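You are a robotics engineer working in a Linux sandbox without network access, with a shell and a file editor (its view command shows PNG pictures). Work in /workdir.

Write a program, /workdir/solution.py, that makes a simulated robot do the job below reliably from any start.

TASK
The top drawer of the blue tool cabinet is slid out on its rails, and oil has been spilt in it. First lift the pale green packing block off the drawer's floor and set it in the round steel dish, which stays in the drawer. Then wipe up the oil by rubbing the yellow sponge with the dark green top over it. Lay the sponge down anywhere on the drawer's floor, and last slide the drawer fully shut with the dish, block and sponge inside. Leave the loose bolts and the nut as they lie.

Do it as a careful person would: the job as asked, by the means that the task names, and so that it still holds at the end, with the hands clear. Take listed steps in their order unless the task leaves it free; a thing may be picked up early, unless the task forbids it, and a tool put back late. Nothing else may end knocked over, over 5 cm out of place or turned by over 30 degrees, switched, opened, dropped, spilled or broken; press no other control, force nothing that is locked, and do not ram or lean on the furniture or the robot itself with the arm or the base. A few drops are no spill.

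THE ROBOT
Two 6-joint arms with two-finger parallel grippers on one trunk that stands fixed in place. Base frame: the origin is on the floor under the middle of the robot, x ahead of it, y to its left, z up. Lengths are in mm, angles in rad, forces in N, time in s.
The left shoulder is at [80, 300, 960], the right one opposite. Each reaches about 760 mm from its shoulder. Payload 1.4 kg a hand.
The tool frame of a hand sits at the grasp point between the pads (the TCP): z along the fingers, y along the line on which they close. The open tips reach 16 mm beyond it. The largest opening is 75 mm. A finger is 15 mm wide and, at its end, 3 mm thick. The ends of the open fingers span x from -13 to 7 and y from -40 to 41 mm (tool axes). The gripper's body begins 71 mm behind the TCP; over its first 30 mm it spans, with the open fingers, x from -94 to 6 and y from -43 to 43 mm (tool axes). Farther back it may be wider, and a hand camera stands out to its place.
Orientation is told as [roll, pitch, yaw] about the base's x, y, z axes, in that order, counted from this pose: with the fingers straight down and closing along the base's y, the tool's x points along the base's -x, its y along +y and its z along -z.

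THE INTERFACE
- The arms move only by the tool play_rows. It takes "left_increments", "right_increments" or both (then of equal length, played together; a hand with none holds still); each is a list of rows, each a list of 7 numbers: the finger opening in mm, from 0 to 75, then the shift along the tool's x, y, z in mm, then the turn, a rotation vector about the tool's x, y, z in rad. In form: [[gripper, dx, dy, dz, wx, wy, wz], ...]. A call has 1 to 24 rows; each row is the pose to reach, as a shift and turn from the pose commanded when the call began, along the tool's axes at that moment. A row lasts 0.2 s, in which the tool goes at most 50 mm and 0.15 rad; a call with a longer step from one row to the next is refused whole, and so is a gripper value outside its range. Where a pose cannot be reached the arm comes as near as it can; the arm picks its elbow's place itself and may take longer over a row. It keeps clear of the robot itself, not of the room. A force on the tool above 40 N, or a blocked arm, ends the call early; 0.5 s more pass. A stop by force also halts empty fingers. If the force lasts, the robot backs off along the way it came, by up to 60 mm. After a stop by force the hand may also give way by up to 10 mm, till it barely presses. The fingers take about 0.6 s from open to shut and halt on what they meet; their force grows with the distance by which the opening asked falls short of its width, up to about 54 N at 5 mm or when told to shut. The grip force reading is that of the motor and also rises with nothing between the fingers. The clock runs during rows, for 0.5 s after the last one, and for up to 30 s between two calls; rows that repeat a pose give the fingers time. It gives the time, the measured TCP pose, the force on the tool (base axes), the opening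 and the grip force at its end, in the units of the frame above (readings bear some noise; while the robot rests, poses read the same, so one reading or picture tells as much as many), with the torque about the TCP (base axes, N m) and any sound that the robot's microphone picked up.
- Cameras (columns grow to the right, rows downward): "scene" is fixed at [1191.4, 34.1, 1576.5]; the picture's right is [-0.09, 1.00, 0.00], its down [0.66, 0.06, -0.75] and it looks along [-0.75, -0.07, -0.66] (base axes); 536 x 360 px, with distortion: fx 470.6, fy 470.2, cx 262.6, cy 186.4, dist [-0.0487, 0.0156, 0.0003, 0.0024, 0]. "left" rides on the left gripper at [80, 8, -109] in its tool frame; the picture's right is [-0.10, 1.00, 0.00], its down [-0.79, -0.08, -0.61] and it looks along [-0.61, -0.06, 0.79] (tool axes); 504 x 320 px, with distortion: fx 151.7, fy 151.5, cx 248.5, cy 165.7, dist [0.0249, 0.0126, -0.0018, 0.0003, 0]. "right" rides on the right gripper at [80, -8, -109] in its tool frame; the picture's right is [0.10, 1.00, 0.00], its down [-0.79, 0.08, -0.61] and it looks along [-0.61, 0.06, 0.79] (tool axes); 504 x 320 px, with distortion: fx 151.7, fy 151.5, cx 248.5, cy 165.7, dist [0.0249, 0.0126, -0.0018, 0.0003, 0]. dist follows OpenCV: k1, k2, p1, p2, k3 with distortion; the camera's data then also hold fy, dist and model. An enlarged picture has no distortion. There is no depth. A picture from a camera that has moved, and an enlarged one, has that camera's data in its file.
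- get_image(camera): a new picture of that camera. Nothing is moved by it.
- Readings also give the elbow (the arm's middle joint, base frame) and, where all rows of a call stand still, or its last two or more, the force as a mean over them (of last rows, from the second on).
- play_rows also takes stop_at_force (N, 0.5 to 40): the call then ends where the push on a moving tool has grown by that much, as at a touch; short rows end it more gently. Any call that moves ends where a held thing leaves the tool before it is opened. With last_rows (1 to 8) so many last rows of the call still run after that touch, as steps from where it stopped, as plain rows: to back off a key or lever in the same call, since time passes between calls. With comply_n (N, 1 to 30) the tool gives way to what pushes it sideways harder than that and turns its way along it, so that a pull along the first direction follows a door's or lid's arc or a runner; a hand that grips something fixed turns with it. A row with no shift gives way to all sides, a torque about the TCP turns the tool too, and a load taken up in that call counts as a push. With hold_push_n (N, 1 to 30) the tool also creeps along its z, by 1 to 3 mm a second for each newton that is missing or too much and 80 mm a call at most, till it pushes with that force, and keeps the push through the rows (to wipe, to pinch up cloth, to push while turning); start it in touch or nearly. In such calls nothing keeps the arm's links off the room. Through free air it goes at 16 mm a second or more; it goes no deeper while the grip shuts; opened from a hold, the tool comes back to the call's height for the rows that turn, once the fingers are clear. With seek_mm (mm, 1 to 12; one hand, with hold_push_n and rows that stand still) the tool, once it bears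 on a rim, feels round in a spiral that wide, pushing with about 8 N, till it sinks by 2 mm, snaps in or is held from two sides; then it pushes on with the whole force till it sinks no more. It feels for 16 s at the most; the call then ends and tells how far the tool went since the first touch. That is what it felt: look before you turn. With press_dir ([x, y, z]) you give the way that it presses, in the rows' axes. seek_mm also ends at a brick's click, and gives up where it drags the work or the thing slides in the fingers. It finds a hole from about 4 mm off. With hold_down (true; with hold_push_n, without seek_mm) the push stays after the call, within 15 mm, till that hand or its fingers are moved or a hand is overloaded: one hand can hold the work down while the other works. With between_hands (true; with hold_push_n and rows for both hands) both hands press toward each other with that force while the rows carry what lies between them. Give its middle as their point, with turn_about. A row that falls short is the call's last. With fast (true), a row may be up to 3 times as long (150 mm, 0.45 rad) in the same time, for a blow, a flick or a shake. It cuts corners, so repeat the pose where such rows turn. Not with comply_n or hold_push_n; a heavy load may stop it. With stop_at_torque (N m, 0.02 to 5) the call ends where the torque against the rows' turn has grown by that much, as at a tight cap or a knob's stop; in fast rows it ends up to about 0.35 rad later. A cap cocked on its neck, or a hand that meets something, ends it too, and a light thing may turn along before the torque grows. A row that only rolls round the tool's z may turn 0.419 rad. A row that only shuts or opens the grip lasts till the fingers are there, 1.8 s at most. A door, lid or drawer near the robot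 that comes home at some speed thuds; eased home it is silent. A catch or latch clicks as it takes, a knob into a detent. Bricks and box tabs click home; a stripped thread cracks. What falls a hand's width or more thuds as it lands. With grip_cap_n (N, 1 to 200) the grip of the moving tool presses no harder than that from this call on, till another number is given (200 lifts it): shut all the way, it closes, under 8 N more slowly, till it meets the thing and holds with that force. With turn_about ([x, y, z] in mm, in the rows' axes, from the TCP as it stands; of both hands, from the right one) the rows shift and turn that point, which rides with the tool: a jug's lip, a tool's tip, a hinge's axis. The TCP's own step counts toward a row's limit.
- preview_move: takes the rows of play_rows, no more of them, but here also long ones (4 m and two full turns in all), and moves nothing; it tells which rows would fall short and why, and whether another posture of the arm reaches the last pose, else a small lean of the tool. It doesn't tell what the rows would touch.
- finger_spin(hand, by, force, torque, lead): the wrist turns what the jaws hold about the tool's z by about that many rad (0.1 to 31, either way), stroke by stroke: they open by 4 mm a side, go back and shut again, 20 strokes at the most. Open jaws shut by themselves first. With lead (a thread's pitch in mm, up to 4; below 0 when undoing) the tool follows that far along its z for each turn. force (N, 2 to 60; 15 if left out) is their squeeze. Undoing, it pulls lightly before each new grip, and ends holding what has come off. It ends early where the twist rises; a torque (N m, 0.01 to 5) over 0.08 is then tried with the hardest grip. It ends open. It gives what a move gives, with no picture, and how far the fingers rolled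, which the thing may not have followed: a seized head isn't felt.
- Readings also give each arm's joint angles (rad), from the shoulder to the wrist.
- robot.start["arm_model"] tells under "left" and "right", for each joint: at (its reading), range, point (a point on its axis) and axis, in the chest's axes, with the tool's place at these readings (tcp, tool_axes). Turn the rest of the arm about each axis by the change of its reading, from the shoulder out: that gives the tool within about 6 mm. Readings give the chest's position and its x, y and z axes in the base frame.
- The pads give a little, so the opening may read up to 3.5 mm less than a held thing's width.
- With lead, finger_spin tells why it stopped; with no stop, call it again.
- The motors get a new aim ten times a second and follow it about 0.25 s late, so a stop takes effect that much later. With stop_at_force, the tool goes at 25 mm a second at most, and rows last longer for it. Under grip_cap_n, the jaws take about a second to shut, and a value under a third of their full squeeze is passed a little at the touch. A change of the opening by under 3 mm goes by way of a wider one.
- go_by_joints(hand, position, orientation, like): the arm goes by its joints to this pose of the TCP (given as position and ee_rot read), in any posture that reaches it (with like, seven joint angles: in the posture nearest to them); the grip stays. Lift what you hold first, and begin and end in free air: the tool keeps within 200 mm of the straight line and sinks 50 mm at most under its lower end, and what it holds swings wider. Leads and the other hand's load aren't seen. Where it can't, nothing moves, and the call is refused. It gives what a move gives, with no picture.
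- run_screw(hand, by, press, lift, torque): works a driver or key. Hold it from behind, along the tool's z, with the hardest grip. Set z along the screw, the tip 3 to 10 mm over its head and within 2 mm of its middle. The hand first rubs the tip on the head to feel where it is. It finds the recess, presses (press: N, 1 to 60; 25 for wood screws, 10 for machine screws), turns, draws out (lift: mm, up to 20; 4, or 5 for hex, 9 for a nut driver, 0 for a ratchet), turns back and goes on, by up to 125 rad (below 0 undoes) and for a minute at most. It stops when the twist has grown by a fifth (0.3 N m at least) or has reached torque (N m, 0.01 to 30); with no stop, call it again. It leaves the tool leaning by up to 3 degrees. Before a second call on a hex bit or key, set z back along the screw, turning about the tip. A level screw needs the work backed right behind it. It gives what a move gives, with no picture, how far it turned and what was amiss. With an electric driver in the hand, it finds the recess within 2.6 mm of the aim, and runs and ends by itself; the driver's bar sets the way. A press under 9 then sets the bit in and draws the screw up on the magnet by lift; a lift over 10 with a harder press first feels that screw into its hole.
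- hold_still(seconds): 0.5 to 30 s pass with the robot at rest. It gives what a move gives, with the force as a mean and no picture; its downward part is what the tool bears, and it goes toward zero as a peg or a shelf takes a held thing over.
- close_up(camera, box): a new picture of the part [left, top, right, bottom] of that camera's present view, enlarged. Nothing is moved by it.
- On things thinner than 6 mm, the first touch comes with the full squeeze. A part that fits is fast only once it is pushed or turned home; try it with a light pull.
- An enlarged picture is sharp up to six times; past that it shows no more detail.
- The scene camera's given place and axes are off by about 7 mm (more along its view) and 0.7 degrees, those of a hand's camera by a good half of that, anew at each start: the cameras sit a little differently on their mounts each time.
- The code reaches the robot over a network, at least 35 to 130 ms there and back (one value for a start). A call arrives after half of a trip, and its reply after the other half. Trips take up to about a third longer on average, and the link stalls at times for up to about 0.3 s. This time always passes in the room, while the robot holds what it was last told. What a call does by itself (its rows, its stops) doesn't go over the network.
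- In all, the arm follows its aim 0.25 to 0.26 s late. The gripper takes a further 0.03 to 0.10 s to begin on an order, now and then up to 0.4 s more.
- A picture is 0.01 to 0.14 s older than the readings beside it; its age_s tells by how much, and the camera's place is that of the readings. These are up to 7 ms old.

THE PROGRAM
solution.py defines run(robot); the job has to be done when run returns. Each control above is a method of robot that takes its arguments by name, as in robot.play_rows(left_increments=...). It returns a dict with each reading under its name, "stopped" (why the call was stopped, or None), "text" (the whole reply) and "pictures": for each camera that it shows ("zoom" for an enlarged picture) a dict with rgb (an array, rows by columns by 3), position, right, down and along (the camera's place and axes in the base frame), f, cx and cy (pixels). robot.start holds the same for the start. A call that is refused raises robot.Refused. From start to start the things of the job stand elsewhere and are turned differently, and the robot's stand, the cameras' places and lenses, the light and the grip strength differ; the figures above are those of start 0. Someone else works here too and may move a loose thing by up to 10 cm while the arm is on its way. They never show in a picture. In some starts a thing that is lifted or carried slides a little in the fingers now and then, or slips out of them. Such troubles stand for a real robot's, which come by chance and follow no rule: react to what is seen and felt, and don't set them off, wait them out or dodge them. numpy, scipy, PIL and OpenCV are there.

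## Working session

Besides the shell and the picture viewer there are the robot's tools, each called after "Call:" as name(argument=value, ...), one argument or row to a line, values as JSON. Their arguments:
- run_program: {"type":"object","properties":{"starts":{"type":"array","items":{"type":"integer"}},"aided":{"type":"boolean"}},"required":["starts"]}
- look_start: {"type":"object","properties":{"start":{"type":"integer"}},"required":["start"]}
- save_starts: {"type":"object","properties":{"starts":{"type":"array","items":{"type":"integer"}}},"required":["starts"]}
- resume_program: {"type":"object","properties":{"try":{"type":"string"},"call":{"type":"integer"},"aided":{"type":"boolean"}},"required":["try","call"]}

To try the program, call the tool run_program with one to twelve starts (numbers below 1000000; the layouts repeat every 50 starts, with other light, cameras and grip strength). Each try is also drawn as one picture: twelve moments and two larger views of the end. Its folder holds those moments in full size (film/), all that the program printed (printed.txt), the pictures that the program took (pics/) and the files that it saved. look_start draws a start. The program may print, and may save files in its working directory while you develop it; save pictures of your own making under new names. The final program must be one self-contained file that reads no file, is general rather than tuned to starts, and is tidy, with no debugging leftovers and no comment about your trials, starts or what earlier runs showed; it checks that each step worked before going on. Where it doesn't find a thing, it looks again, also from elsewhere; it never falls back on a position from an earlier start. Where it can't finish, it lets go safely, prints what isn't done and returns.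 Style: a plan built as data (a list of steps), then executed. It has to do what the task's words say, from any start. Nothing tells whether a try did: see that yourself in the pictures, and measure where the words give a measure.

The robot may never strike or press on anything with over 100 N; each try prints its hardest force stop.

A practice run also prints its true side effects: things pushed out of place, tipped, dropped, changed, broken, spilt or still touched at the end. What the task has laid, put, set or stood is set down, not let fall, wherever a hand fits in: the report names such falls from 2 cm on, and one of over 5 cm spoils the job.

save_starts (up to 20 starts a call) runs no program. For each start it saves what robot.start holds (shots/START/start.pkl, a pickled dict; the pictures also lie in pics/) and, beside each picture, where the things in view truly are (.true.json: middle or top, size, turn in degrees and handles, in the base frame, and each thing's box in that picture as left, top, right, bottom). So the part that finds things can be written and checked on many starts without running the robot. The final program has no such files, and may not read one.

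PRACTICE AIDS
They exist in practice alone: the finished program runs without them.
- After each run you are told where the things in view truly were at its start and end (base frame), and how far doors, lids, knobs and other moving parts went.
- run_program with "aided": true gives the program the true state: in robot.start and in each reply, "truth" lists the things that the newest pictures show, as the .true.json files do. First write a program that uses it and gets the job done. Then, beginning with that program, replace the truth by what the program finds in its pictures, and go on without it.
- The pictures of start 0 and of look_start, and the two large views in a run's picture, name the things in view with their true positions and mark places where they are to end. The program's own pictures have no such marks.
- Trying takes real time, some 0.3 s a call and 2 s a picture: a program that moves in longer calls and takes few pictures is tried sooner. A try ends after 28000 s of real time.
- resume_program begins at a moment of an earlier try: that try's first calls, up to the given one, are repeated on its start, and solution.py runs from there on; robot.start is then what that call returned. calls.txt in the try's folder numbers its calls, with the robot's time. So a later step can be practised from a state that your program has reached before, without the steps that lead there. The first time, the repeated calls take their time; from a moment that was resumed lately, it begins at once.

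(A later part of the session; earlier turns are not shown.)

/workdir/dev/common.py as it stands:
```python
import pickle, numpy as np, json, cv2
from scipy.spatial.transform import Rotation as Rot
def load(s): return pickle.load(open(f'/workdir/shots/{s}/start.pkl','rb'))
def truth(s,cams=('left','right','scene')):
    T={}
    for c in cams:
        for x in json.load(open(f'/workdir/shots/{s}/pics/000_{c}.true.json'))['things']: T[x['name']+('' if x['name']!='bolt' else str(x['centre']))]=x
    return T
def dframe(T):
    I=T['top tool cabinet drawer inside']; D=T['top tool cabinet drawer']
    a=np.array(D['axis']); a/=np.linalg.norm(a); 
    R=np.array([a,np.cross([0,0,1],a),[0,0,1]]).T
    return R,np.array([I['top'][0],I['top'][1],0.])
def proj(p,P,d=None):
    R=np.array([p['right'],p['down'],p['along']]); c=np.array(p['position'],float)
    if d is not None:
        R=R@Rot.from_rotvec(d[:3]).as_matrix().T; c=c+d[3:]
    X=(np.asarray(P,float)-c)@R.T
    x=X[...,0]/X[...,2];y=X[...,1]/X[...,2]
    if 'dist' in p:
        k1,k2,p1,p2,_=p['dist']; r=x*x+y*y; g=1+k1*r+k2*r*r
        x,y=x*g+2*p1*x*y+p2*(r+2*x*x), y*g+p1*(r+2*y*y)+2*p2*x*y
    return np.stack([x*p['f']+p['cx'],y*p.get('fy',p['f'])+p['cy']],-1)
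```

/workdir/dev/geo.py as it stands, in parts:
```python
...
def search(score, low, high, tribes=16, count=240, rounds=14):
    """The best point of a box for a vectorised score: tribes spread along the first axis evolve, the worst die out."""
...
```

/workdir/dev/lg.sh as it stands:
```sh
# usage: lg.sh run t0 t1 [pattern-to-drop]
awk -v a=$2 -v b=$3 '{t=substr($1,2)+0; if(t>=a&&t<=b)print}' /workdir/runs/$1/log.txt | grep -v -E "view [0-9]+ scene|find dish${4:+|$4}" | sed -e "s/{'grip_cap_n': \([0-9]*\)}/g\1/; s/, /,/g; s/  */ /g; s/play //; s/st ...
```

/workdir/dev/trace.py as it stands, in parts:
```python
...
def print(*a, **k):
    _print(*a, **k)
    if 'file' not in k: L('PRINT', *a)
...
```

View /workdir/runs/033_start26/film.png

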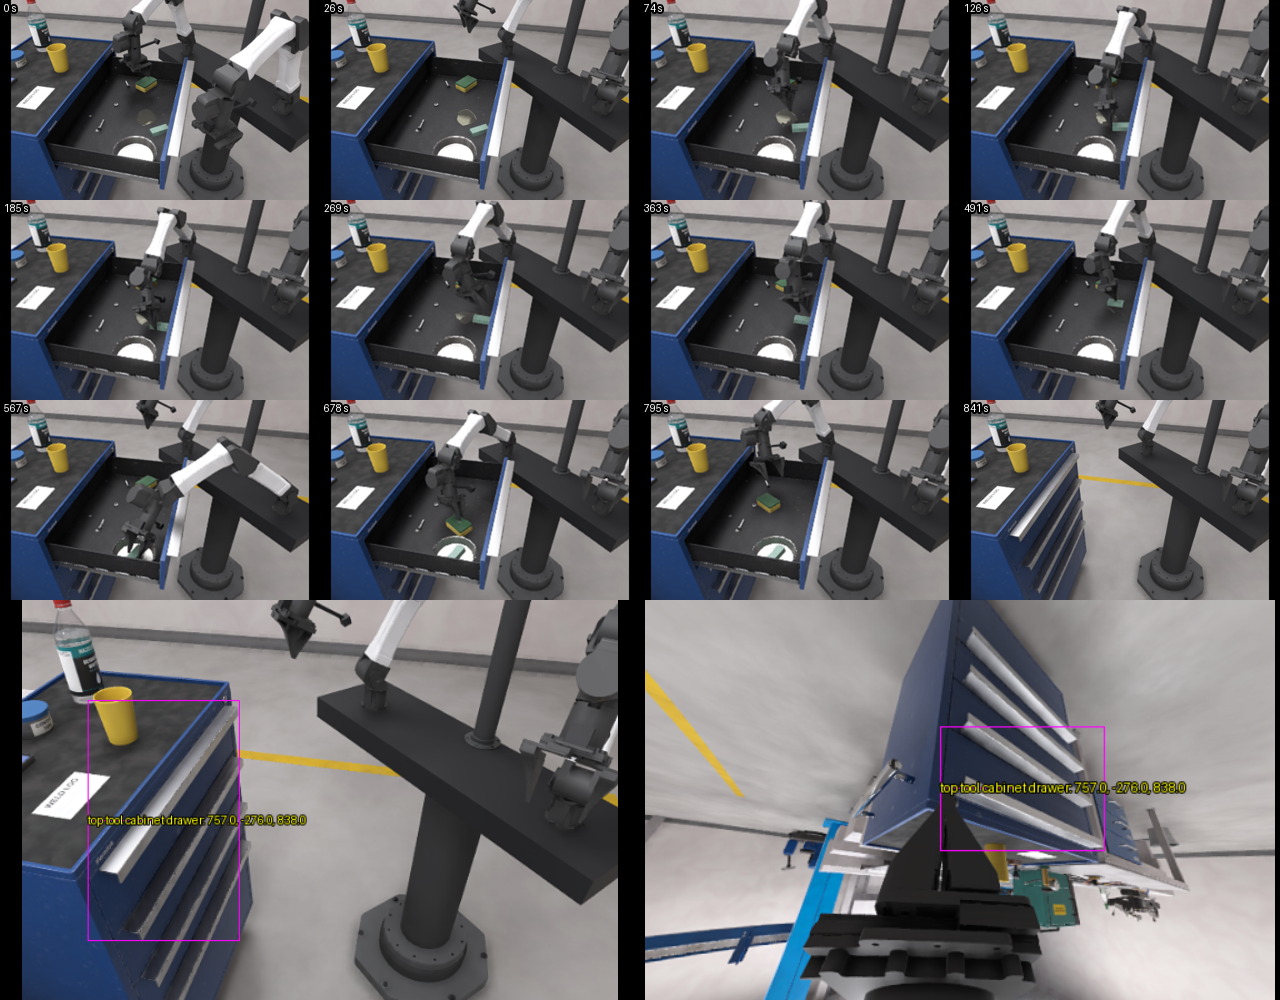

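```bash
cd /workdir; for s in 0 39 26 10; do echo == $s; grep -E "oil [0-9]|PRINT|plan_|\] hold|\] drag|route|heard" runs/033_start$s/log.txt | cut -c1-130 | sed 's/, /,/g'; done; cat dev/vv.py
```

```text
== 0
[22]  oil 1513 ([51,-48],[129,48]) [[-41,190,7]]
[22] hold 0.1s right [-10,0,19] tilt 17 roll 0 ease -25.5
[22] route 2.0s [[149,-67],[59,-97],[49,-97],[29,-77]]
[22] drag 3.3s left [-2,-2,32] tilt 23 roll -19 ease 15.0
[81]  oil 1620 ([45,-48],[133,52]) [[-41,190,6]]
[81] hold 0.3s left [4,0,18] tilt 32 roll 0 ease 15.0
[146] plan_block_place 0.4s [90,-205,32] tilt 32 roll -0 ease 15.0
[172]  oil 1694 ([41,-52],[135,52]) [[-41,190,7]]
[172]  oil 1694 ([41,-52],[135,52]) [[-41,190,7]]
[172] hold 0.0s right [2,1,28] tilt 33 roll -7 ease -135.4
[172] route 1.8s [[59,139],[59,49],[89,-21]]
[172] drag 3.0s right [-11,-2,36] tilt 38 roll 1 ease 15.0
[228] plan_survey 0.4s [82,-41,92] tilt 18 roll -3 ease 45.0
[246]  oil 2477 ([-15,-52],[135,104]) [[-123,-247,11],[-69,-96,24],[-64,41,9]]
[246] route 0.0s [[76,29],[26,69],[6,99]]
[246] drag 3.3s right [3,17,38] tilt 45 roll 8 ease 15.0
[294] route 0.0s [[6,92],[6,102]]
[294] drag 3.3s right [-3,-1,40] tilt 44 roll 20 ease 12.2
[333] PRINT Trying to wipe up the oil and lay the sponge down: the right arm stopped: stopped in row 5 (right hand): the arm was b
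[345]  oil 2477 ([-15,-52],[135,104]) [[-40,189,6]]
[345]  oil 2477 ([-15,-52],[135,104]) [[-40,189,6]]
[345] route 0.0s [[11,40],[11,80],[1,100]]
[345] drag 2.8s right [7,14,35] tilt 44 roll -0 ease 15.0
[394] route 0.0s [[36,82],[6,102]]
[394] drag 4.1s right [-4,17,36] tilt 44 roll 2 ease 15.0
[434] route 0.0s [[33,95],[3,105]]
[434] drag 4.8s right [-15,13,35] tilt 49 roll 2 ease 15.0
[478] route 0.0s [[30,105],[0,105]]
[478] drag 4.6s right [-21,0,36] tilt 45 roll -1 ease 15.0
[522] drag 4.3s right [-1,-7,40] tilt 43 roll 17 ease 15.0
[581] route 0.0s [[4,39],[4,-11],[-6,-31],[-6,-91]]
[581] drag 4.8s right [-1,-12,36] tilt 42 roll -1 ease 15.0
[636] route 0.0s [[27,-77],[-3,-97]]
[636] drag 3.6s left [-11,-13,38] tilt 18 roll -2 ease 15.0
[680] route 0.0s [[-5,-113],[-5,-103]]
[680]  oil 0 0 []
[680] plan_push 0.9s [267,-176,125] tilt 53 roll -7 ease 19.7
[713]    play l 4   [-109,-177,128] err [-11,-1,3] w 0.0 F [-4,0,-1] heard: click 
[722] PRINT The job is done.
== 39
[21]  oil 1445 ([49,-48],[129,52]) []
[21] hold 0.1s right [-11,0,18] tilt 29 roll 0 ease -57.7
[21] route 2.2s [[136,-65],[136,-75],[96,-105],[26,-75]]
[21] drag 3.6s left [-1,-2,32] tilt 21 roll -10 ease 15.0
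[81]  oil 1552 ([45,-48],[131,52]) []
[81] hold 0.3s left [-2,0,18] tilt 20 roll 0 ease 15.0
[111] plan_block_place 0.3s [48,-221,35] tilt 17 roll 0 ease 15.0
[135]  oil 1572 ([43,-48],[131,52]) []
[135]  oil 1572 ([43,-48],[131,52]) []
[135] hold 0.0s right [10,1,28] tilt 33 roll -7 ease -71.3
[135] route 1.6s [[121,203],[91,143],[71,83],[21,-17]]
[135] drag 3.0s right [-7,-3,36] tilt 42 roll 0 ease 15.0
[189]  oil 1591 ([41,-48],[131,52]) []
[189] hold 0.0s right [-14,-1,28] tilt 33 roll 7 ease -64.2
[189] route 1.8s [[100,93],[20,-77]]
[189] drag 3.0s right [-10,-7,37] tilt 32 roll 3 ease 15.0
[238] plan_survey 0.3s [77,-43,98] tilt 17 roll -7 ease 45.0
[255]  oil 1611 ([13,-48],[131,52]) [[-112,-99,31],[-93,55,11],[15,81,31]]
[255] hold 0.0s right [-14,-1,28] tilt 33 roll 7 ease -69.8
[255] route 0.4s [[80,-3],[60,-43],[40,-63],[20,-73]]
[255] drag 3.0s left [-11,-3,38] tilt 36 roll 5 ease 15.0
[309]  oil 1611 ([13,-48],[131,52]) []
[309] hold 0.0s right [-14,-1,28] tilt 33 roll 7 ease -17.5
[309] route 0.3s [[29,-109],[-91,-109]]
[309] drag 2.7s left [-15,1,36] tilt 20 roll -0 ease 15.0
[354]  oil 1611 ([13,-48],[131,52]) []
[354] hold 0.0s left [-15,-1,28] tilt 38 roll 7 ease 10.5
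[377] plan_wipe 6 [30,22,28] [112,-58,28] tilt 38 roll 7 ease -2.8
[539] plan_aside 0.8s [39,-86,28] tilt 38 roll 7 ease 15.0
[561]  oil 20 ([13,-48],[23,-42]) []
[561] plan_push 0.8s [267,-173,125] tilt 53 roll -6 ease 19.6
[594]    play l 4   [-116,-178,121] err [-10,-5,-4] w 0.0 F [-6,1,-1] heard: click 
[604] PRINT The job is done.
== 26
[24]  oil 1712 ([47,-52],[131,52]) [[-87,-118,8],[-86,-75,25],[-67,57,10],[-71,233,22]]
[24] hold 0.0s left [-4,0,18] tilt 34 roll 0 ease -73.4
[24] route 1.9s [[156,-70],[146,-70],[66,-110],[46,-100],[26,-80]]
[24] drag 5.1s right [4,10,30] tilt 55 roll 29 ease 15.0
[80]  oil 1771 ([39,-54],[131,52]) [[-87,-118,8],[-86,-75,25],[-67,58,10],[-71,233,22]]
[80] hold 0.0s left [-3,0,18] tilt 37 roll 0 ease -77.1
[80] route 1.3s [[159,-54],[139,-74],[99,-94],[79,-94],[59,-104],[39,-94],[19,-74],[9,-44]]
[80] drag 3.6s right [-5,8,31] tilt 51 roll 15 ease 15.0
[140]  oil 1822 ([37,-56],[131,54]) [[-87,-118,8],[-86,-75,25],[-67,58,10],[-71,233,22]]
[140] hold 0.0s left [3,0,18] tilt 37 roll 0 ease -77.1
[140] route 1.8s [[160,-42],[130,-92],[50,-92],[10,-72],[-20,-12],[-20,18],[0,58]]
[140] drag 4.4s right [3,-9,30] tilt 52 roll 31 ease 15.0
[199]  oil 1828 ([35,-56],[131,54]) [[-87,-118,8],[-86,-75,25],[-67,58,9],[-72,233,22]]
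[199] hold 0.0s left [-4,0,18] tilt 34 roll 0 ease -57.5
[199] route 2.1s [[147,-30],[147,-70],[137,-90],[47,-90],[27,-80],[-3,-50],[-13,-30],[-13,30],[7,70]]
[199] drag 3.9s right [1,7,31] tilt 48 roll 11 ease 15.0
[254]  oil 1828 ([35,-56],[131,54]) [[-87,-117,8],[-86,-75,25],[-67,58,10],[-72,233,22]]
[254] hold 0.0s left [-4,0,18] tilt 34 roll 0 ease -63.2
[254] route 1.7s [[150,-6],[160,14],[160,34],[130,84],[110,94],[80,94],[60,104],[0,104]]
[254] drag 3.4s right [6,-6,34] tilt 24 roll -4 ease 15.0
[287] PRINT Trying to set the packing block in the dish: the fingers missed the block
[299]  oil 1828 ([35,-56],[131,54]) [[-87,-118,8],[-85,-74,24],[-67,57,10],[-72,233,22]]
[299] hold 0.0s left [-4,0,18] tilt 34 roll 0 ease -67.7
[299] route 1.3s [[152,-8],[162,12],[162,32],[132,82],[112,92],[22,92],[2,102]]
[299] drag 3.3s right [6,-1,34] tilt 30 roll 8 ease 15.0
[331] PRINT Trying to set the packing block in the dish: the fingers missed the block
[344]  oil 1828 ([35,-56],[131,54]) [[-87,-118,8],[-85,-75,25],[-67,58,10],[-71,234,22]]
[344] hold 0.0s left [3,0,18] tilt 37 roll 0 ease -76.7
[344] route 1.3s [[155,-8],[155,52],[135,82],[115,92],[5,92]]
[344] drag 3.7s right [4,3,32] tilt 29 roll 22 ease 15.0
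[378] PRINT Trying to set the packing block in the dish: the fingers missed the block
[392]  oil 1828 ([35,-56],[131,54]) [[-87,-118,8],[-85,-75,25],[-67,58,9],[-71,234,22]]
[392] hold 0.0s left [-4,0,18] tilt 34 roll 0 ease -75.2
[392] route 1.3s [[154,-14],[154,-54],[124,-94],[54,-94],[14,-74],[-16,-24],[-16,26],[4,66]]
[392] drag 3.7s right [-2,8,31] tilt 48 roll 26 ease 15.0
[442]  oil 1828 ([35,-56],[131,54]) [[-87,-118,8],[-85,-75,25],[-67,58,9],[-70,234,21]]
[442] hold 0.0s left [3,0,18] tilt 37 roll 0 ease -77.0
[442] route 1.5s [[157,9],[157,39],[137,79],[117,89],[7,89]]
[442] drag 4.6s right [3,4,32] tilt 29 roll 19 ease 15.0
[511]  oil 1828 ([35,-56],[131,54]) [[-87,-117,8],[-86,-75,25],[-67,58,9],[-72,234,23]]
[511] hold 0.0s left [-2,0,17] tilt 43 roll 0 ease 13.9
[547] plan_block_place 0.5s [103,-233,36] tilt 48 roll -3 ease 15.0
[557] plan_block_place 0.4s [104,-217,34] tilt 46 roll -3 ease 15.0
[582] plan_survey 0.5s [48,29,92] tilt 18 roll -0 ease 45.0
[594] plan_survey 0.4s [69,-139,119] tilt 29 roll 24 ease 45.0
[611]  oil 1828 ([35,-56],[131,54]) [[-88,-117,7],[-87,-75,25],[-68,58,10],[-70,235,23]]
[611]  oil 1828 ([35,-56],[131,54]) [[-88,-117,7],[-87,-75,25],[-68,58,10],[-70,235,23]]
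[611] hold 0.1s right [14,-1,29] tilt 23 roll 7 ease 9.6
[636] plan_wipe 5 [44,-41,29] [104,59,29] tilt 23 roll 7 ease 10.4
[777] plan_aside 1.0s [3,107,29] tilt 23 roll 7 ease 15.0
[799]  oil 0 0 [[-88,-117,8],[-86,-75,25],[-76,49,10],[-72,235,24]]
[799] plan_push 0.8s [268,82,125] tilt 53 roll 5 ease 19.9
[829]    play r 4   [-108,81,132] err [-13,-1,7] w 0.0 F [-6,-1,-1] heard: click 
[841] PRINT The job is done.
== 10
[24]  oil 1277 ([53,-46],[125,44]) [[-72,-111,35],[-60,38,10],[-50,188,18]]
[24] hold 0.1s left [-10,0,19] tilt 11 roll 0 ease -47.4
[24] route 2.4s [[147,-84],[127,-84],[107,-94],[17,-94]]
[24] drag 5.0s left [5,-6,32] tilt 9 roll 4 ease 9.4
[82]  oil 1292 ([53,-46],[125,44]) [[-72,-111,35],[-61,38,11],[-50,188,18]]
[82] hold 0.1s left [5,0,18] tilt 9 roll 0 ease -25.0
[82] route 3.0s [[79,-91],[59,-91],[9,-71]]
[82] drag 4.6s left [-11,-5,32] tilt 14 roll -12 ease 15.0
[140]  oil 1556 ([49,-52],[129,48]) [[-73,-111,36],[-61,38,11],[-50,188,18]]
[140] hold 0.2s left [-3,0,18] tilt 29 roll 0 ease 15.0
[174] plan_block_place 0.4s [87,-226,33] tilt 28 roll 1 ease 15.0
[198]  oil 1626 ([49,-54],[133,48]) [[-72,-111,35],[-61,38,11],[-49,189,18]]
[198]  oil 1626 ([49,-54],[133,48]) [[-72,-111,35],[-61,38,11],[-49,189,18]]
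[198] hold 0.1s right [2,1,26] tilt 49 roll -7 ease -42.8
[198] route 2.4s [[75,233],[75,193],[15,113]]
[198] drag 3.4s left [-12,4,36] tilt 52 roll 7 ease 14.1
[256]  oil 1686 ([45,-56],[133,50]) [[-72,-111,35],[-61,38,11],[-52,188,18]]
[256] hold 0.1s right [-6,1,26] tilt 49 roll -7 ease -75.2
[256] route 2.6s [[94,148],[34,118]]
[256] drag 3.3s right [-12,10,40] tilt 21 roll 9 ease 15.0
[302]  oil 1687 ([45,-56],[133,50]) [[-73,-112,35],[-61,38,10],[-50,189,19]]
[302] hold 0.0s right [-15,0,22] tilt 49 roll 0 ease 6.1
[330] plan_wipe 4 [68,-41,22] [120,59,22] tilt 49 roll 0 ease -7.5
[435] plan_aside 0.9s [5,115,22] tilt 49 roll 0 ease 8.0
[462]  oil 0 0 [[-72,-111,35],[-61,38,12],[-52,188,18]]
[462] plan_push 0.9s [271,-95,120] tilt 74 roll -1 ease 20.0
[491]    play l 6   [-104,-88,135] err [3,6,15] w 0.0 F [-16,4,3] heard: click 
[503] PRINT The job is done.
import pickle,sys,cv2,numpy as np,glob
ims=[]
for a in sys.argv[1:]:
    run,sel=a.split(':'); o=pickle.load(open(glob.glob(f'/workdir/runs/{run}/views.pkl')[0],'rb'))
    for i in ([int(i) for i in sel.split(',')] if sel else range(len(o))):
        e=o[i]; im=e['rgb'][:,:,::-1]
        if e['tag']!='scene': im=im[20:260,72:432]
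        im=cv2.resize(im,(480,320)); cv2.putText(im,f"{run} {i} {e['tag']} t{e['t']:.0f}",(4,16),0,.5,(0,0,255),2); ims.append(im)
while len(ims)%3: ims.append(ims[0]*0)
cv2.imwrite('/workdir/dev/v.png',np.vstack([np.hstack(ims[i:i+3]) for i in range(0,len(ims),3)]))
```

```bash
cd /workdir; sh dev/lg.sh 033_start26 24 80 "slid|grasps" | head -42; echo ...; sh dev/lg.sh 033_start26 254 290 "slid|grasps"
```

```text
[24] r 12 [7,412,235] err [-4,1,0] w 74.6 F [1,1,2] 
[24] mount right [2.4,8.3,1.2]
[24] find block ([156,-70,0],37,-0.0,'')
[24] find sponge ([31,230,0],63,-0.0,'')
[24] find block ([156,-70,0],36,-0.0,'')
[24] find sponge ([31,230,0],62,-0.0,'')
[24] oil 1712 ([47,-52],[131,52]) [[-87,-118,8],[-86,-75,25],[-67,57,10],[-71,233,22]]
[24] hold 0.0s left [-4,0,18] tilt 34 roll 0 ease -73.4
[24] route 1.9s [[156,-70],[146,-70],[66,-110],[46,-100],[26,-80]]
[24] drag 5.1s right [4,10,30] tilt 55 roll 29 ease 15.0
[24] goals [[143,-59],[63,-99],[43,-89],[23,-69]]
[45] r 24 [128,-47,77] err [1,3,-1] w 44.7 F [-6,-3,2] 
[45] view 6 right
[45] find block ([172,-62,0],31,-5.7,'')
[45] register right [-16.9,6.2,5.7] [-16.9,6.2,5.7]
[47] r 6 [155,-60,56] err [1,-1,-8] w 44.7 F [5,2,-1] 
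[48] r 2 [154,-60,67] err [0,-1,2] w 44.7 F [10,4,-2] 
[49] r 3 [154,-60,63] err [0,-1,10] w 44.7 F [2,0,0] 
[50] r 3 [154,-58,54] err [0,1,2] w 44.7 F [-6,-4,2] 
[50] view 7 right
[50] find block ([156,-70,0],30,0.8,'')
[50] register right [-0.1,0.3,-0.8] [-17.0,6.5,4.9]
[53] r 6 g200 [154,-58,55] err [0,0,0] w 0.0 F [-3,-2,2] 
[54] r 5 [153,-61,38] err [-2,-2,3] w 0.0 F [3,2,1] 
[55] r 1 [154,-59,34] err [-1,-1,-1] w 0.0 F [2,0,2] 
[57] r 7 push [153,-67,31] err [-1,-8,-3] w 0.0 F [-2,-2,4] 
[59] r 6 push [152,-72,31] err [-1,-5,0] w 0.0 F [-1,-2,4] 
[60] r 4 push [148,-69,30] err [5,-10,-1] w 0.0 F [-1,1,4] 
[62] r 3 push [143,-64,30] err [0,-5,0] w 0.0 F [3,2,4] 
[63] r 5 push [125,-70,29] err [1,2,-1] w 0.0 F [0,-1,6] 
[65] r 5 push [109,-68,13] err [2,10,-16] w 0.0 F [-9,-3,7] 
[66] r 2 [111,-69,13] err [-3,2,0] w 0.0 F [-8,-5,7] 
[67] r 2 [110,-68,15] err [-1,0,-9] w 0.0 F [-2,-1,2] 
[68] r 2 [111,-67,15] err [0,1,-10] w 0.0 F [-3,-1,2] 
[69] r 2 [111,-65,16] err [0,2,-9] w 0.0 F [-2,-1,1] 
[71] r 8 [107,-26,25] err [3,11,-16] w 0.0 F [7,4,-2] 
[73] r 8 [108,-22,69] err [1,4,-6] w 0.0 F [-4,-2,-3] 
[74] r 2 [107,-24,75] err [0,1,0] w 0.0 F [0,0,-2] 
[80] r 22 [-7,403,234] err [-3,-3,4] w 0.0 F [3,0,4] 
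[80] find block ([159,-54,0],17,-0.0,'')
[80] find sponge ([31,230,0],62,-0.0,'')
[80] oil 1771 ([39,-54],[131,52]) [[-87,-118,8],[-86,-75,25],[-67,58,10],[-71,233,22]]
...
[254] r 22 [-10,396,230] err [1,-2,2] w 0.0 F [0,1,-2] 
[254] find block ([150,-6,0],-2,-0.0,'')
[254] find sponge ([31,230,0],62,-0.0,'')
[254] oil 1828 ([35,-56],[131,54]) [[-87,-117,8],[-86,-75,25],[-67,58,10],[-72,233,22]]
[254] hold 0.0s left [-4,0,18] tilt 34 roll 0 ease -63.2
[254] route 1.7s [[150,-6],[160,14],[160,34],[130,84],[110,94],[80,94],[60,104],[0,104]]
[254] drag 3.4s right [6,-6,34] tilt 24 roll -4 ease 15.0
[254] goals [[166,8],[166,28],[136,78],[116,88],[86,88],[66,98],[29,98]]
[269] r 21 [146,1,71] err [-2,5,-1] w 45.5 F [-4,-2,0] 
[270] r 2 [147,-4,73] err [-1,-1,1] w 45.5 F [-6,-3,0] 
[270] view 23 right
[270] find block ([146,-19,0],-6,-5.8,'')
[270] register right [12.6,6.1,5.8] [-14.5,11.9,13.4]
[272] r 4 [157,-10,59] err [1,2,0] w 45.5 F [-6,-4,0] 
[273] r 3 [157,-16,50] err [1,-3,2] w 45.5 F [1,-1,1] 
[274] r 1 [156,-14,46] err [1,-2,-1] w 45.5 F [-1,0,0] 
[275] r 1 [157,-10,42] err [1,2,-6] w 45.5 F [-4,-2,1] 
[276] r 2 [155,-11,42] err [-1,2,-5] w 45.5 F [-5,-3,-2] 
[277] r 2 [156,-11,45] err [0,1,-3] w 45.5 F [8,4,-1] 
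[277] view 24 right
[277] find block ([151,-6,0],-5,-0.2,'')
[277] register right [0.3,0.8,0.2] [-14.2,12.8,13.7]
[280] r 6 g200 [156,-11,45] err [0,0,0] w 0.0 F [4,1,0] 
[280] r 2 [156,-12,44] err [0,1,6] w 0.0 F [-9,-4,-1] 
[282] r 2 [155,-14,45] err [-1,-2,6] w 0.0 F [-6,-2,1] 
[283] r 2 [155,-14,42] err [-1,-2,3] w 0.0 F [-4,-1,1] 
[283] r 1 [155,-14,40] err [-1,-2,2] w 0.0 F [0,0,1] 
[285] r 7 push [156,-14,21] err [1,0,-19] w 0.0 F [1,2,2] 
[287] r 7 push [157,-17,20] err [1,-3,-1] w 0.0 F [-1,-1,5] 
[287] PRINT Trying to set the packing block in the dish: the fingers missed the block
[288] r 2 [157,-16,21] err [0,1,-9] w 0.0 F [-6,-4,1] 
[289] r 2 [159,-11,22] err [2,5,-8] w 0.0 F [-4,-2,-2] 
```

```bash
cd /workdir; sh dev/lg.sh 033_start26 299 345 "slid|grasps|oil|hold|route|sponge" | grep -E "find|regis|push|view|drag|g200"; sh dev/lg.sh 033_start26 344 380 "slid|grasps|oil|hold|route|sponge" | grep -E "find|regis|push|view|drag|g200";  sh dev/lg.sh 033_start26 442 511 "slid|grasps|oil|hold|route|sponge" | grep -E "find|regis|push|view|drag|g200" | head -16; python dev/vv.py 033_start26:7,23,24,27,30,31
```

```text
[299] find block ([152,-8,0],-1,-0.0,'')
[299] drag 3.3s right [6,-1,34] tilt 30 roll 8 ease 15.0
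[315] view 26 right
[315] find block ([155,-5,0],-7,-1.7,'')
[315] register right [-4.4,0.1,1.7] [-18.6,12.9,15.4]
[319] view 27 right
[319] find block ([149,-7,0],-5,-4.9,'')
[319] register right [1.5,-2.7,4.9] [-17.2,10.2,20.3]
[322] view 28 right
[322] find block ([151,-8,0],-6,-0.1,'')
[322] register right [0.3,-0.3,0.1] [-16.9,9.9,20.4]
[324] r 6 g200 [157,-10,51] err [0,0,0] w 0.0 F [-3,0,0] 
[327] r 7 push [157,-12,22] err [0,-1,-18] w 0.0 F [0,0,1] 
[329] r 7 push [158,-15,14] err [1,-3,-8] w 0.0 F [1,1,3] 
[331] r 7 push [159,-17,13] err [1,-2,0] w 0.0 F [0,-1,4] 
[344] find block ([155,-8,0],-1,-0.0,'')
[344] drag 3.7s right [4,3,32] tilt 29 roll 22 ease 15.0
[344] find block ([155,-8,0],-1,-0.0,'')
[344] drag 3.7s right [4,3,32] tilt 29 roll 22 ease 15.0
[361] view 30 right
[361] find block ([161,-2,0],-7,10.3,'')
[361] register right [-8.4,-0.6,-10.3] [-25.3,9.2,10.0]
[366] view 31 right
[366] find block ([155,-4,0],-8,-4.3,'')
[366] register right [-2.7,-3.1,4.3] [-28.0,6.1,14.3]
[368] view 32 right
[368] find block ([157,2,0],-6,-13.4,'')
[368] register right [-6.1,-4.1,9.3] [-34.1,2.0,23.7]
[369] view 33 right
[369] find block ([157,-4,0],-9,-5.6,'')
[369] register right [-1.9,-0.6,2.8] [-36.0,1.4,26.5]
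[371] r 6 g200 [150,-12,51] err [1,0,2] w 0.0 F [4,4,0] 
[374] r 7 push [151,-13,30] err [-1,-3,-8] w 0.0 F [1,0,1] 
[376] r 7 push [150,-12,10] err [0,0,-19] w 0.0 F [2,2,2] 
[378] r 7 push [150,-18,9] err [0,-5,-1] w 0.0 F [-4,-2,5] 
[442] find block ([157,9,0],3,-0.0,'')
[442] drag 4.6s right [3,4,32] tilt 29 roll 19 ease 15.0
[461] view 40 right
[461] find block ([151,16,0],-2,-4.0,'')
[461] register right [-0.9,-8.8,4.0] [-26.9,3.2,11.7]
[465] view 41 right
[465] find block ([155,6,0],-4,3.0,'')
[465] register right [2.9,0.9,-3.0] [-24.0,4.1,8.7]
[468] view 42 right
[468] find block ([156,8,0],-5,1.5,'')
[468] register right [0.7,-0.2,-1.0] [-23.2,3.9,7.6]
[471] r 6 g200 [154,6,52] err [0,0,-1] w 0.0 F [-3,-2,1] 
[475] r 7 push [154,2,28] err [0,-3,-8] w 0.0 F [1,1,4] 
[477] r 7 push [155,1,28] err [1,-1,0] w 0.0 F [2,2,5] 
[479] r 6 push [156,-2,27] err [1,-3,0] w 0.0 F [4,0,6] 
[480] r 5 push [155,1,27] err [0,-17,0] w 0.0 F [8,6,5] 
```

View /workdir/dev/v.png

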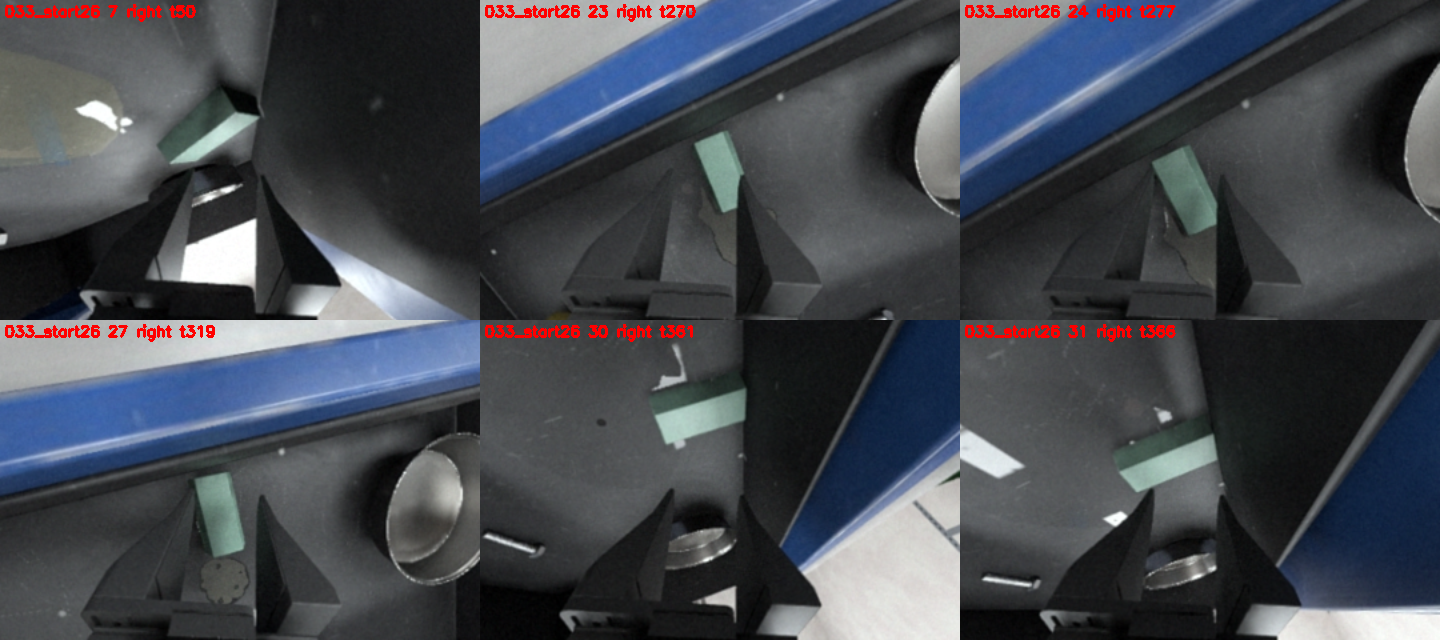

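```bash
cd /workdir; cat > dev/z1.py <<'E'
import re,glob,numpy as np,json
rows=[]
for f in sorted(glob.glob('runs/0[23]*/log.txt')):
    sh={'l':0,'r':0}; cur=None; name=None; lines=open(f).read().split('\n')
    for i,l in enumerate(lines):
        m=re.search(r'register (\w)\w+ \[.*\] \[.*, (\S+)\]',l)
        if m: sh[m[1]]=float(m[2])
        m=re.search(r'grasps (\w+)',l)
        if m: name=m[1]
        m=re.search(r'\] (hold|drag) \S+ (\w)\w+ \[(\S+), (\S+), (\S+)\] tilt (\d+) roll (\S+)',l)
        if m: cur=(m[1],name,m[2],int(m[5]),int(m[6]),int(m[7]))
        m=re.search(r'play (\w) 7 push  \[(\S+), (\S+), (\S+)\] err \[\S+ \S+ (\S+)\] w (\S+)',l)
        if m and cur and cur[1]=='block' and ' 7 push' not in lines[i+1]:
            z=int(m[4]); exp=cur[3]+(1 if cur[0]=='drag' else -1)
            rows.append((f[5:16],cur[0],cur[2],cur[4],z+sh[m[1]]-exp,sh[m[1]])); cur=None
for r in rows: print(r[0],r[1],r[2],r[3],'raw %.0f cam %.0f'%r[4:],end=' | ')
a=np.array([r[4:] for r in rows]); print('\nraw',a[:,0].mean(),a[:,0].std(),'after cam',(a[:,0]-a[:,1]).mean(),(a[:,0]-a[:,1]).std(),np.corrcoef(a.T)[0,1])
E
python dev/z1.py
```

```text
027_start0/ drag l 20 raw -12 cam 13 | 027_start0/ drag l 38 raw 10 cam 15 | 027_start0/ hold l 29 raw 6 cam 10 | 027_start12 drag l 35 raw 3 cam 5 | 027_start12 hold l 20 raw 2 cam 0 | 027_start26 drag r 53 raw 5 cam 8 | 027_start26 drag r 50 raw 4 cam 5 | 027_start26 drag r 45 raw 4 cam 7 | 027_start26 drag r 3 raw -0 cam 16 | 027_start26 drag r 9 raw 0 cam 20 | 027_start26 drag r 6 raw -1 cam 17 | 027_start26 drag r 11 raw 1 cam 14 | 027_start26 drag r 0 raw 1 cam 20 | 027_start26 drag r 5 raw -2 cam 16 | 027_start26 drag r 12 raw 1 cam 14 | 027_start26 drag r 0 raw 1 cam 19 | 027_start26 drag r 5 raw -0 cam 12 | 027_start26 drag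 r 11 raw -0 cam 15 | 027_start26 drag r 12 raw -0 cam 12 | 027_start39 drag l 20 raw 0 cam 6 | 027_start39 hold l 20 raw 1 cam 5 | 033_start0/ drag l 23 raw 3 cam 15 | 033_start0/ hold l 32 raw 6 cam 10 | 033_start10 drag l 9 raw 1 cam 10 | 033_start10 drag l 14 raw 3 cam 7 | 033_start10 hold l 29 raw 5 cam 4 | 033_start26 drag r 55 raw 5 cam 5 | 033_start26 drag r 51 raw 3 cam 10 | 033_start26 drag r 52 raw 4 cam 9 | 033_start26 drag r 48 raw 4 cam 8 | 033_start26 drag r 24 raw -1 cam 14 | 033_start26 drag r 30 raw -2 cam 20 | 033_start26 drag r 29 raw 2 cam 26 | 033_start26 drag r 48 raw 4 cam 8 | 033_start26 drag r 29 raw 3 cam 8 | 033_start26 hold l 43 raw -3 cam -3 | 033_start39 drag l 21 raw 2 cam 8 | 033_start39 hold l 20 raw 1 cam 5 | 
raw 1.5973684210526315 3.392211422943761 after cam -9.263157894736842 7.422172367931087 -0.18961986172326428
```

```bash
cd /workdir; sh dev/lg.sh 033_start0 394 480 "slid|grasps|view|find block" | grep -E "find|regis|push|drag|g200|goals|route"
```

```text
[394] find sponge ([36,82,0],44,-0.0,'')
[394] route 0.0s [[36,82],[6,102]]
[394] drag 4.1s right [-4,17,36] tilt 44 roll 2 ease 15.0
[394] goals [[20,92]]
[406] find sponge ([37,79,0],48,-2.4,'')
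[406] register right [-3.0,0.8,2.4] [22.2,-9.5,-8.3]
[411] find sponge ([36,83,0],46,2.3,'')
[411] register right [0.7,-1.2,-2.3] [22.8,-10.7,-10.6]
[414] r 6 g200 [50,72,61] err [0,0,0] w 29.9 F [-3,-1,1] 
[417] r 7 push [47,75,45] err [-4,2,-6] w 29.9 F [-1,0,4] 
[419] r 6 push [45,77,43] err [-3,2,-2] w 29.9 F [-2,0,5] 
[421] r 5 push [26,87,41] err [-2,-1,-2] w 29.9 F [-12,-4,4] 
[422] r 2 push [19,91,42] err [-2,-1,1] w 29.9 F [-8,-2,5] 
[434] find sponge ([33,95,0],14,-0.0,'')
[434] route 0.0s [[33,95],[3,105]]
[434] drag 4.8s right [-15,13,35] tilt 49 roll 2 ease 15.0
[434] goals [[21,96]]
[446] find sponge ([34,93,0],16,-2.0,'')
[446] register right [-2.4,0.1,2.0] [20.5,-10.6,-8.5]
[453] find sponge ([30,96,0],17,1.8,'')
[453] register right [2.7,1.2,-1.8] [23.2,-9.4,-10.3]
[455] find sponge ([34,97,0],17,-0.1,'')
[455] register right [0.6,-1.3,0.1] [23.8,-10.7,-10.2]
[457] r 6 g200 [49,84,60] err [-1,0,0] w 29.9 F [-2,-2,1] 
[461] r 7 push [48,88,44] err [-3,2,-5] w 29.9 F [-2,0,4] 
[463] r 6 push [45,89,43] err [-3,2,-2] w 29.9 F [-2,0,5] 
[465] r 5 push [27,98,41] err [1,3,-2] w 29.9 F [-7,-4,4] 
[478] find sponge ([30,105,0],-16,-0.0,'')
[478] route 0.0s [[30,105],[0,105]]
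[478] drag 4.6s right [-21,0,36] tilt 45 roll -1 ease 15.0
[478] goals [[20,99]]
```

```bash
cd /workdir; grep -E "view" runs/033_start0/log.txt | awk '{print $1,$3,$4}' | tr '\n' ';' | cut -c1-700; echo; grep -E "view" runs/033_start39/log.txt | awk '{print $1,$3,$4}' | tr '\n' ';'
```

```text
[0] 0 scene;[8] 1 left;[19] 2 right;[22] 3 scene;[22] 4 scene;[22] 5 scene;[40] 6 left;[44] 7 left;[81] 8 scene;[94] 9 left;[96] 10 left;[101] 11 left;[103] 12 left;[151] 13 left;[172] 14 scene;[172] 15 scene;[187] 16 right;[192] 17 right;[228] 18 scene;[236] 19 right;[258] 20 right;[263] 21 right;[265] 22 right;[294] 23 scene;[305] 24 right;[309] 25 right;[345] 26 scene;[358] 27 right;[366] 28 right;[367] 29 right;[394] 30 scene;[406] 31 right;[411] 32 right;[434] 33 scene;[446] 34 right;[453] 35 right;[455] 36 right;[478] 37 scene;[491] 38 right;[497] 39 right;[522] 40 scene;[533] 41 right;[537] 42 right;[581] 43 scene;[594] 44 right;[601] 45 right;[636] 46 scene;[646] 47 left;[650] 48 lef

[0] 0 scene;[8] 1 left;[18] 2 right;[21] 3 scene;[21] 4 scene;[21] 5 scene;[40] 6 left;[43] 7 left;[46] 8 left;[81] 9 scene;[94] 10 left;[97] 11 left;[115] 12 left;[135] 13 scene;[135] 14 scene;[148] 15 right;[156] 16 right;[158] 17 right;[189] 18 scene;[203] 19 right;[207] 20 right;[238] 21 scene;[246] 22 right;[268] 23 left;[271] 24 left;[272] 25 left;[309] 26 scene;[320] 27 left;[324] 28 left;[354] 29 scene;[361] 30 left;[365] 31 left;[561] 32 scene;[561] 33 scene;[604] 34 scene;
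```

```bash
cd /workdir; python dev/vv.py 033_start0:18,19,49 033_start39:22,29,33
```

```text
(no output)
```

View /workdir/dev/v.png

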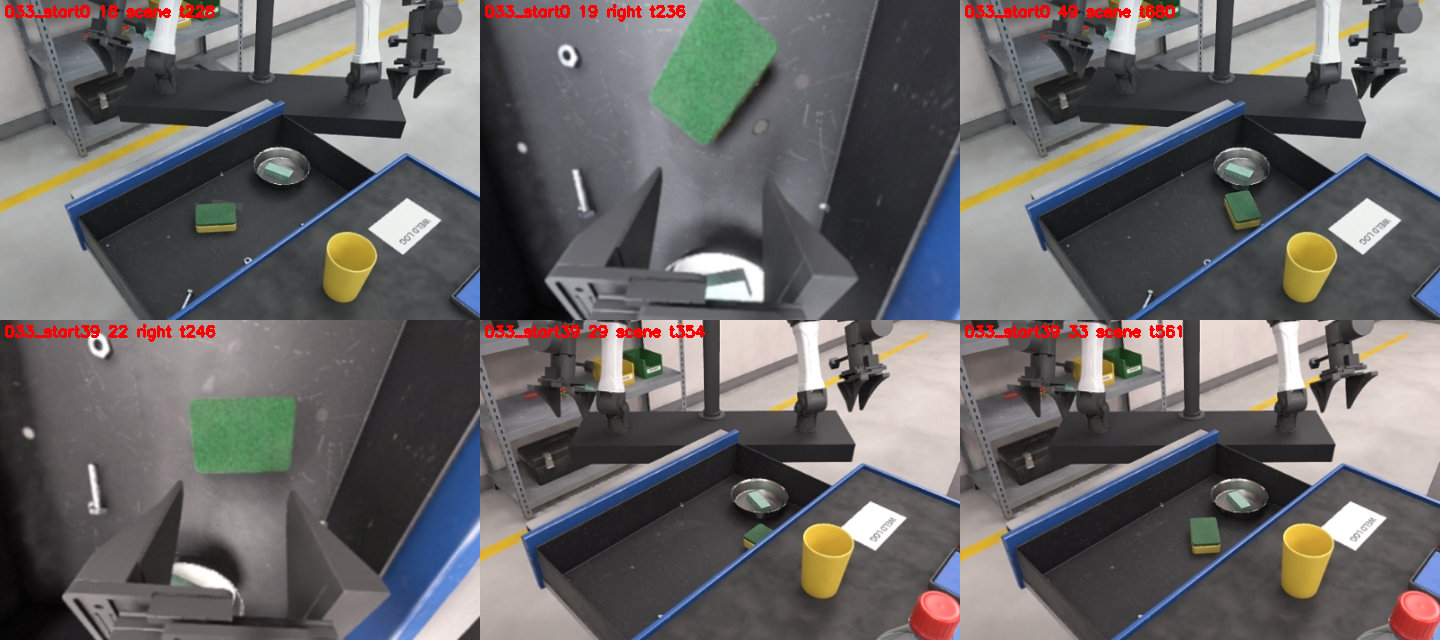

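```bash
cd /workdir; cat dev/lib.py; cat dev/ed.py; cat dev/t7.py | head -30; cat dev/f9.py
```

```text
from common import *
import time,sys,types,os
np.set_printoptions(suppress=True,linewidth=200)
rad=np.radians;deg=np.degrees
exec(''.join(open(f'/workdir/dev/{n}.py').read() for n in os.environ.get('MODS','kin geo see arm plan job').split()))
def setup(s):
    S=load(s);T=truth(s);R,o=dframe(T); job=Job(types.SimpleNamespace(start=S)); site=job.site
    site.drawer=Drawer(o[0],o[1],np.arctan2(R[1,0],R[0,0])); site.dish=np.array(T['steel parts dish']['centre'])*[1,1,0]+[0,0,795]
    sp=T['sponge'];C=np.array(sp['corners']);e=max([C[1]-C[0],C[2]-C[1]],key=lambda x:np.linalg.norm(x[:2])); b=T['packing block']
    site.things={'block':Sighting(SIZES['block'],*b['centre'][:2],rad(b['yaw'])),'sponge':Sighting(SIZES['sponge'],*sp['centre'][:2],np.arctan2(e[1],e[0]))}
    t=np.linspace(0,6.28,30); site.oil=site.drawer.world(np.vstack([np.c_[87+k*40*np.cos(t),3+k*48*np.sin(t),t*0+FLOOR] for k in(.25,.5,.75,1)]))
    return job,site,job.hands
def lyaw(site,a): return round((deg(np.arctan2(a[1,0],a[0,0])-site.drawer.heading)+90)%180-90)
def views(run):
    o=pickle.load(open(f'/workdir/runs/{run}/views.pkl','rb'))
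    for e in o:
        v=View(dict(rgb=e['rgb'],f=e['f'],cx=e['centre'][0],cy=e['centre'][1],right=e['axes'][0],down=e['axes'][1],along=e['axes'][2],position=e['position'])); v.covered=e['covered'].copy()
        e['view']=v.corrected(*e['corr']) if e['tag']=='scene' else v
        if e['drawer']: e['d']=Drawer(*e['drawer'][:3]); e['d'].slid=e['drawer'][3]
    return o
def sub(f,*pairs):
    s=open(f'/workdir/dev/{f}.py').read()
    for a,b in zip(pairs[::2],pairs[1::2]):
        assert s.count(a)==1,(f,s.count(a),a); s=s.replace(a,b)
    open(f'/workdir/dev/{f}.py','w').write(s)
def between(f,a,b,new):
    s=open(f'/workdir/dev/{f}.py').read(); i=s.index(a); j=s.index(b,i+1) if b else len(s)
    open(f'/workdir/dev/{f}.py','w').write(s[:i]+new+s[j:])
from lib import *
bad=[];E={'block':[],'sponge':[],'dish':[]}
for s in range(50):
    S=load(s);T=truth(s);R,o=dframe(T); job,ts,H=setup(s); v=View(S['pictures']['scene'])
    for h in H: v.cover(h.outline(),10)
    d,ti,sh=find_drawer(v); v=v.corrected(ti,sh)
    for n in ('block','sponge'):
        f=find_thing(v,d,n); t=ts.things[n]
        if f is None: bad.append((s,n)); continue
        e=[*(d.local(f.centre)-ts.drawer.local(t.centre))[:2],(lyaw(ts,f.axes)-lyaw(ts,t.axes)+90)%180-90]; E[n].append(e)
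        if np.abs(e).max()>7: bad.append((s,n,np.round(e).tolist()))
    c=find_dish(v,d)
    if c is None: bad.append((s,'dish'))
    else: E['dish'].append((d.local(c)-ts.drawer.local(ts.dish))[:2])
print(bad); print({k:(np.mean(e,0).round(1),np.std(e,0).round(1)) for k,e in E.items()})
from lib import *
class Fl:
    def posts(s,d): return [(*d.world([u,v,0])[:2],r,12.) for u,v,r in((-76,-90,32),(-62,215,32),(-63,49,11))]
    def room(s,P,d): return np.full(P.shape[:-1],99.)
def desc(h,hold,e): return f"{h.side[0]} e{e:.0f} t{deg(np.arccos(-hold.axes[2,2])):.0f} r{deg(np.arcsin(hold.axes[2,1])):.0f}"
name=sys.argv[1]
for s in eval(sys.argv[2]):
    job,site,H=setup(s); site.floor=Fl(); l=lambda p:','.join(map(str,site.drawer.local(p)[:2].round().astype(int))); t0=time.time()
    if name=='sponge': site.things['block'].centre=site.dish
    b=site.things[name]; out=f"{s:2d} {l(b.centre)} {lyaw(site,b.axes)}"
    for k in range(6):
        g=Grasps(H,site,name)
        if not g.options: out+=' NONE'; break
        p=g.best()
        if p[2]>=5: out+=' = '+desc(*p); break
        way=plan_route(site,name,g.prospects)
        if len(way)<2: out+=' STAY '+desc(*p); break
        q,goals=plan_drag(H,site,name,way,PRESSES[name].stroke)
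        if not goals or q[2]<4: out+=' STUCK '+desc(*q); break
        cs=[x-b.axes@q[1].offset for x in goals]; pts=np.vstack([np.linspace(a,c,9) for a,c in zip([b.centre]+cs,cs)]); dry=gap_to(site.oil,name,pts,b.axes)
        out+=f" | {desc(*q)} {' '.join(map(l,cs))}"+(f' dry {dry[0]:.0f}/{dry.min():.0f}' if name=='block' else ''); b.centre=cs[-1]
    print(out,f'{time.time()-t0:.0f}s',flush=True)
```

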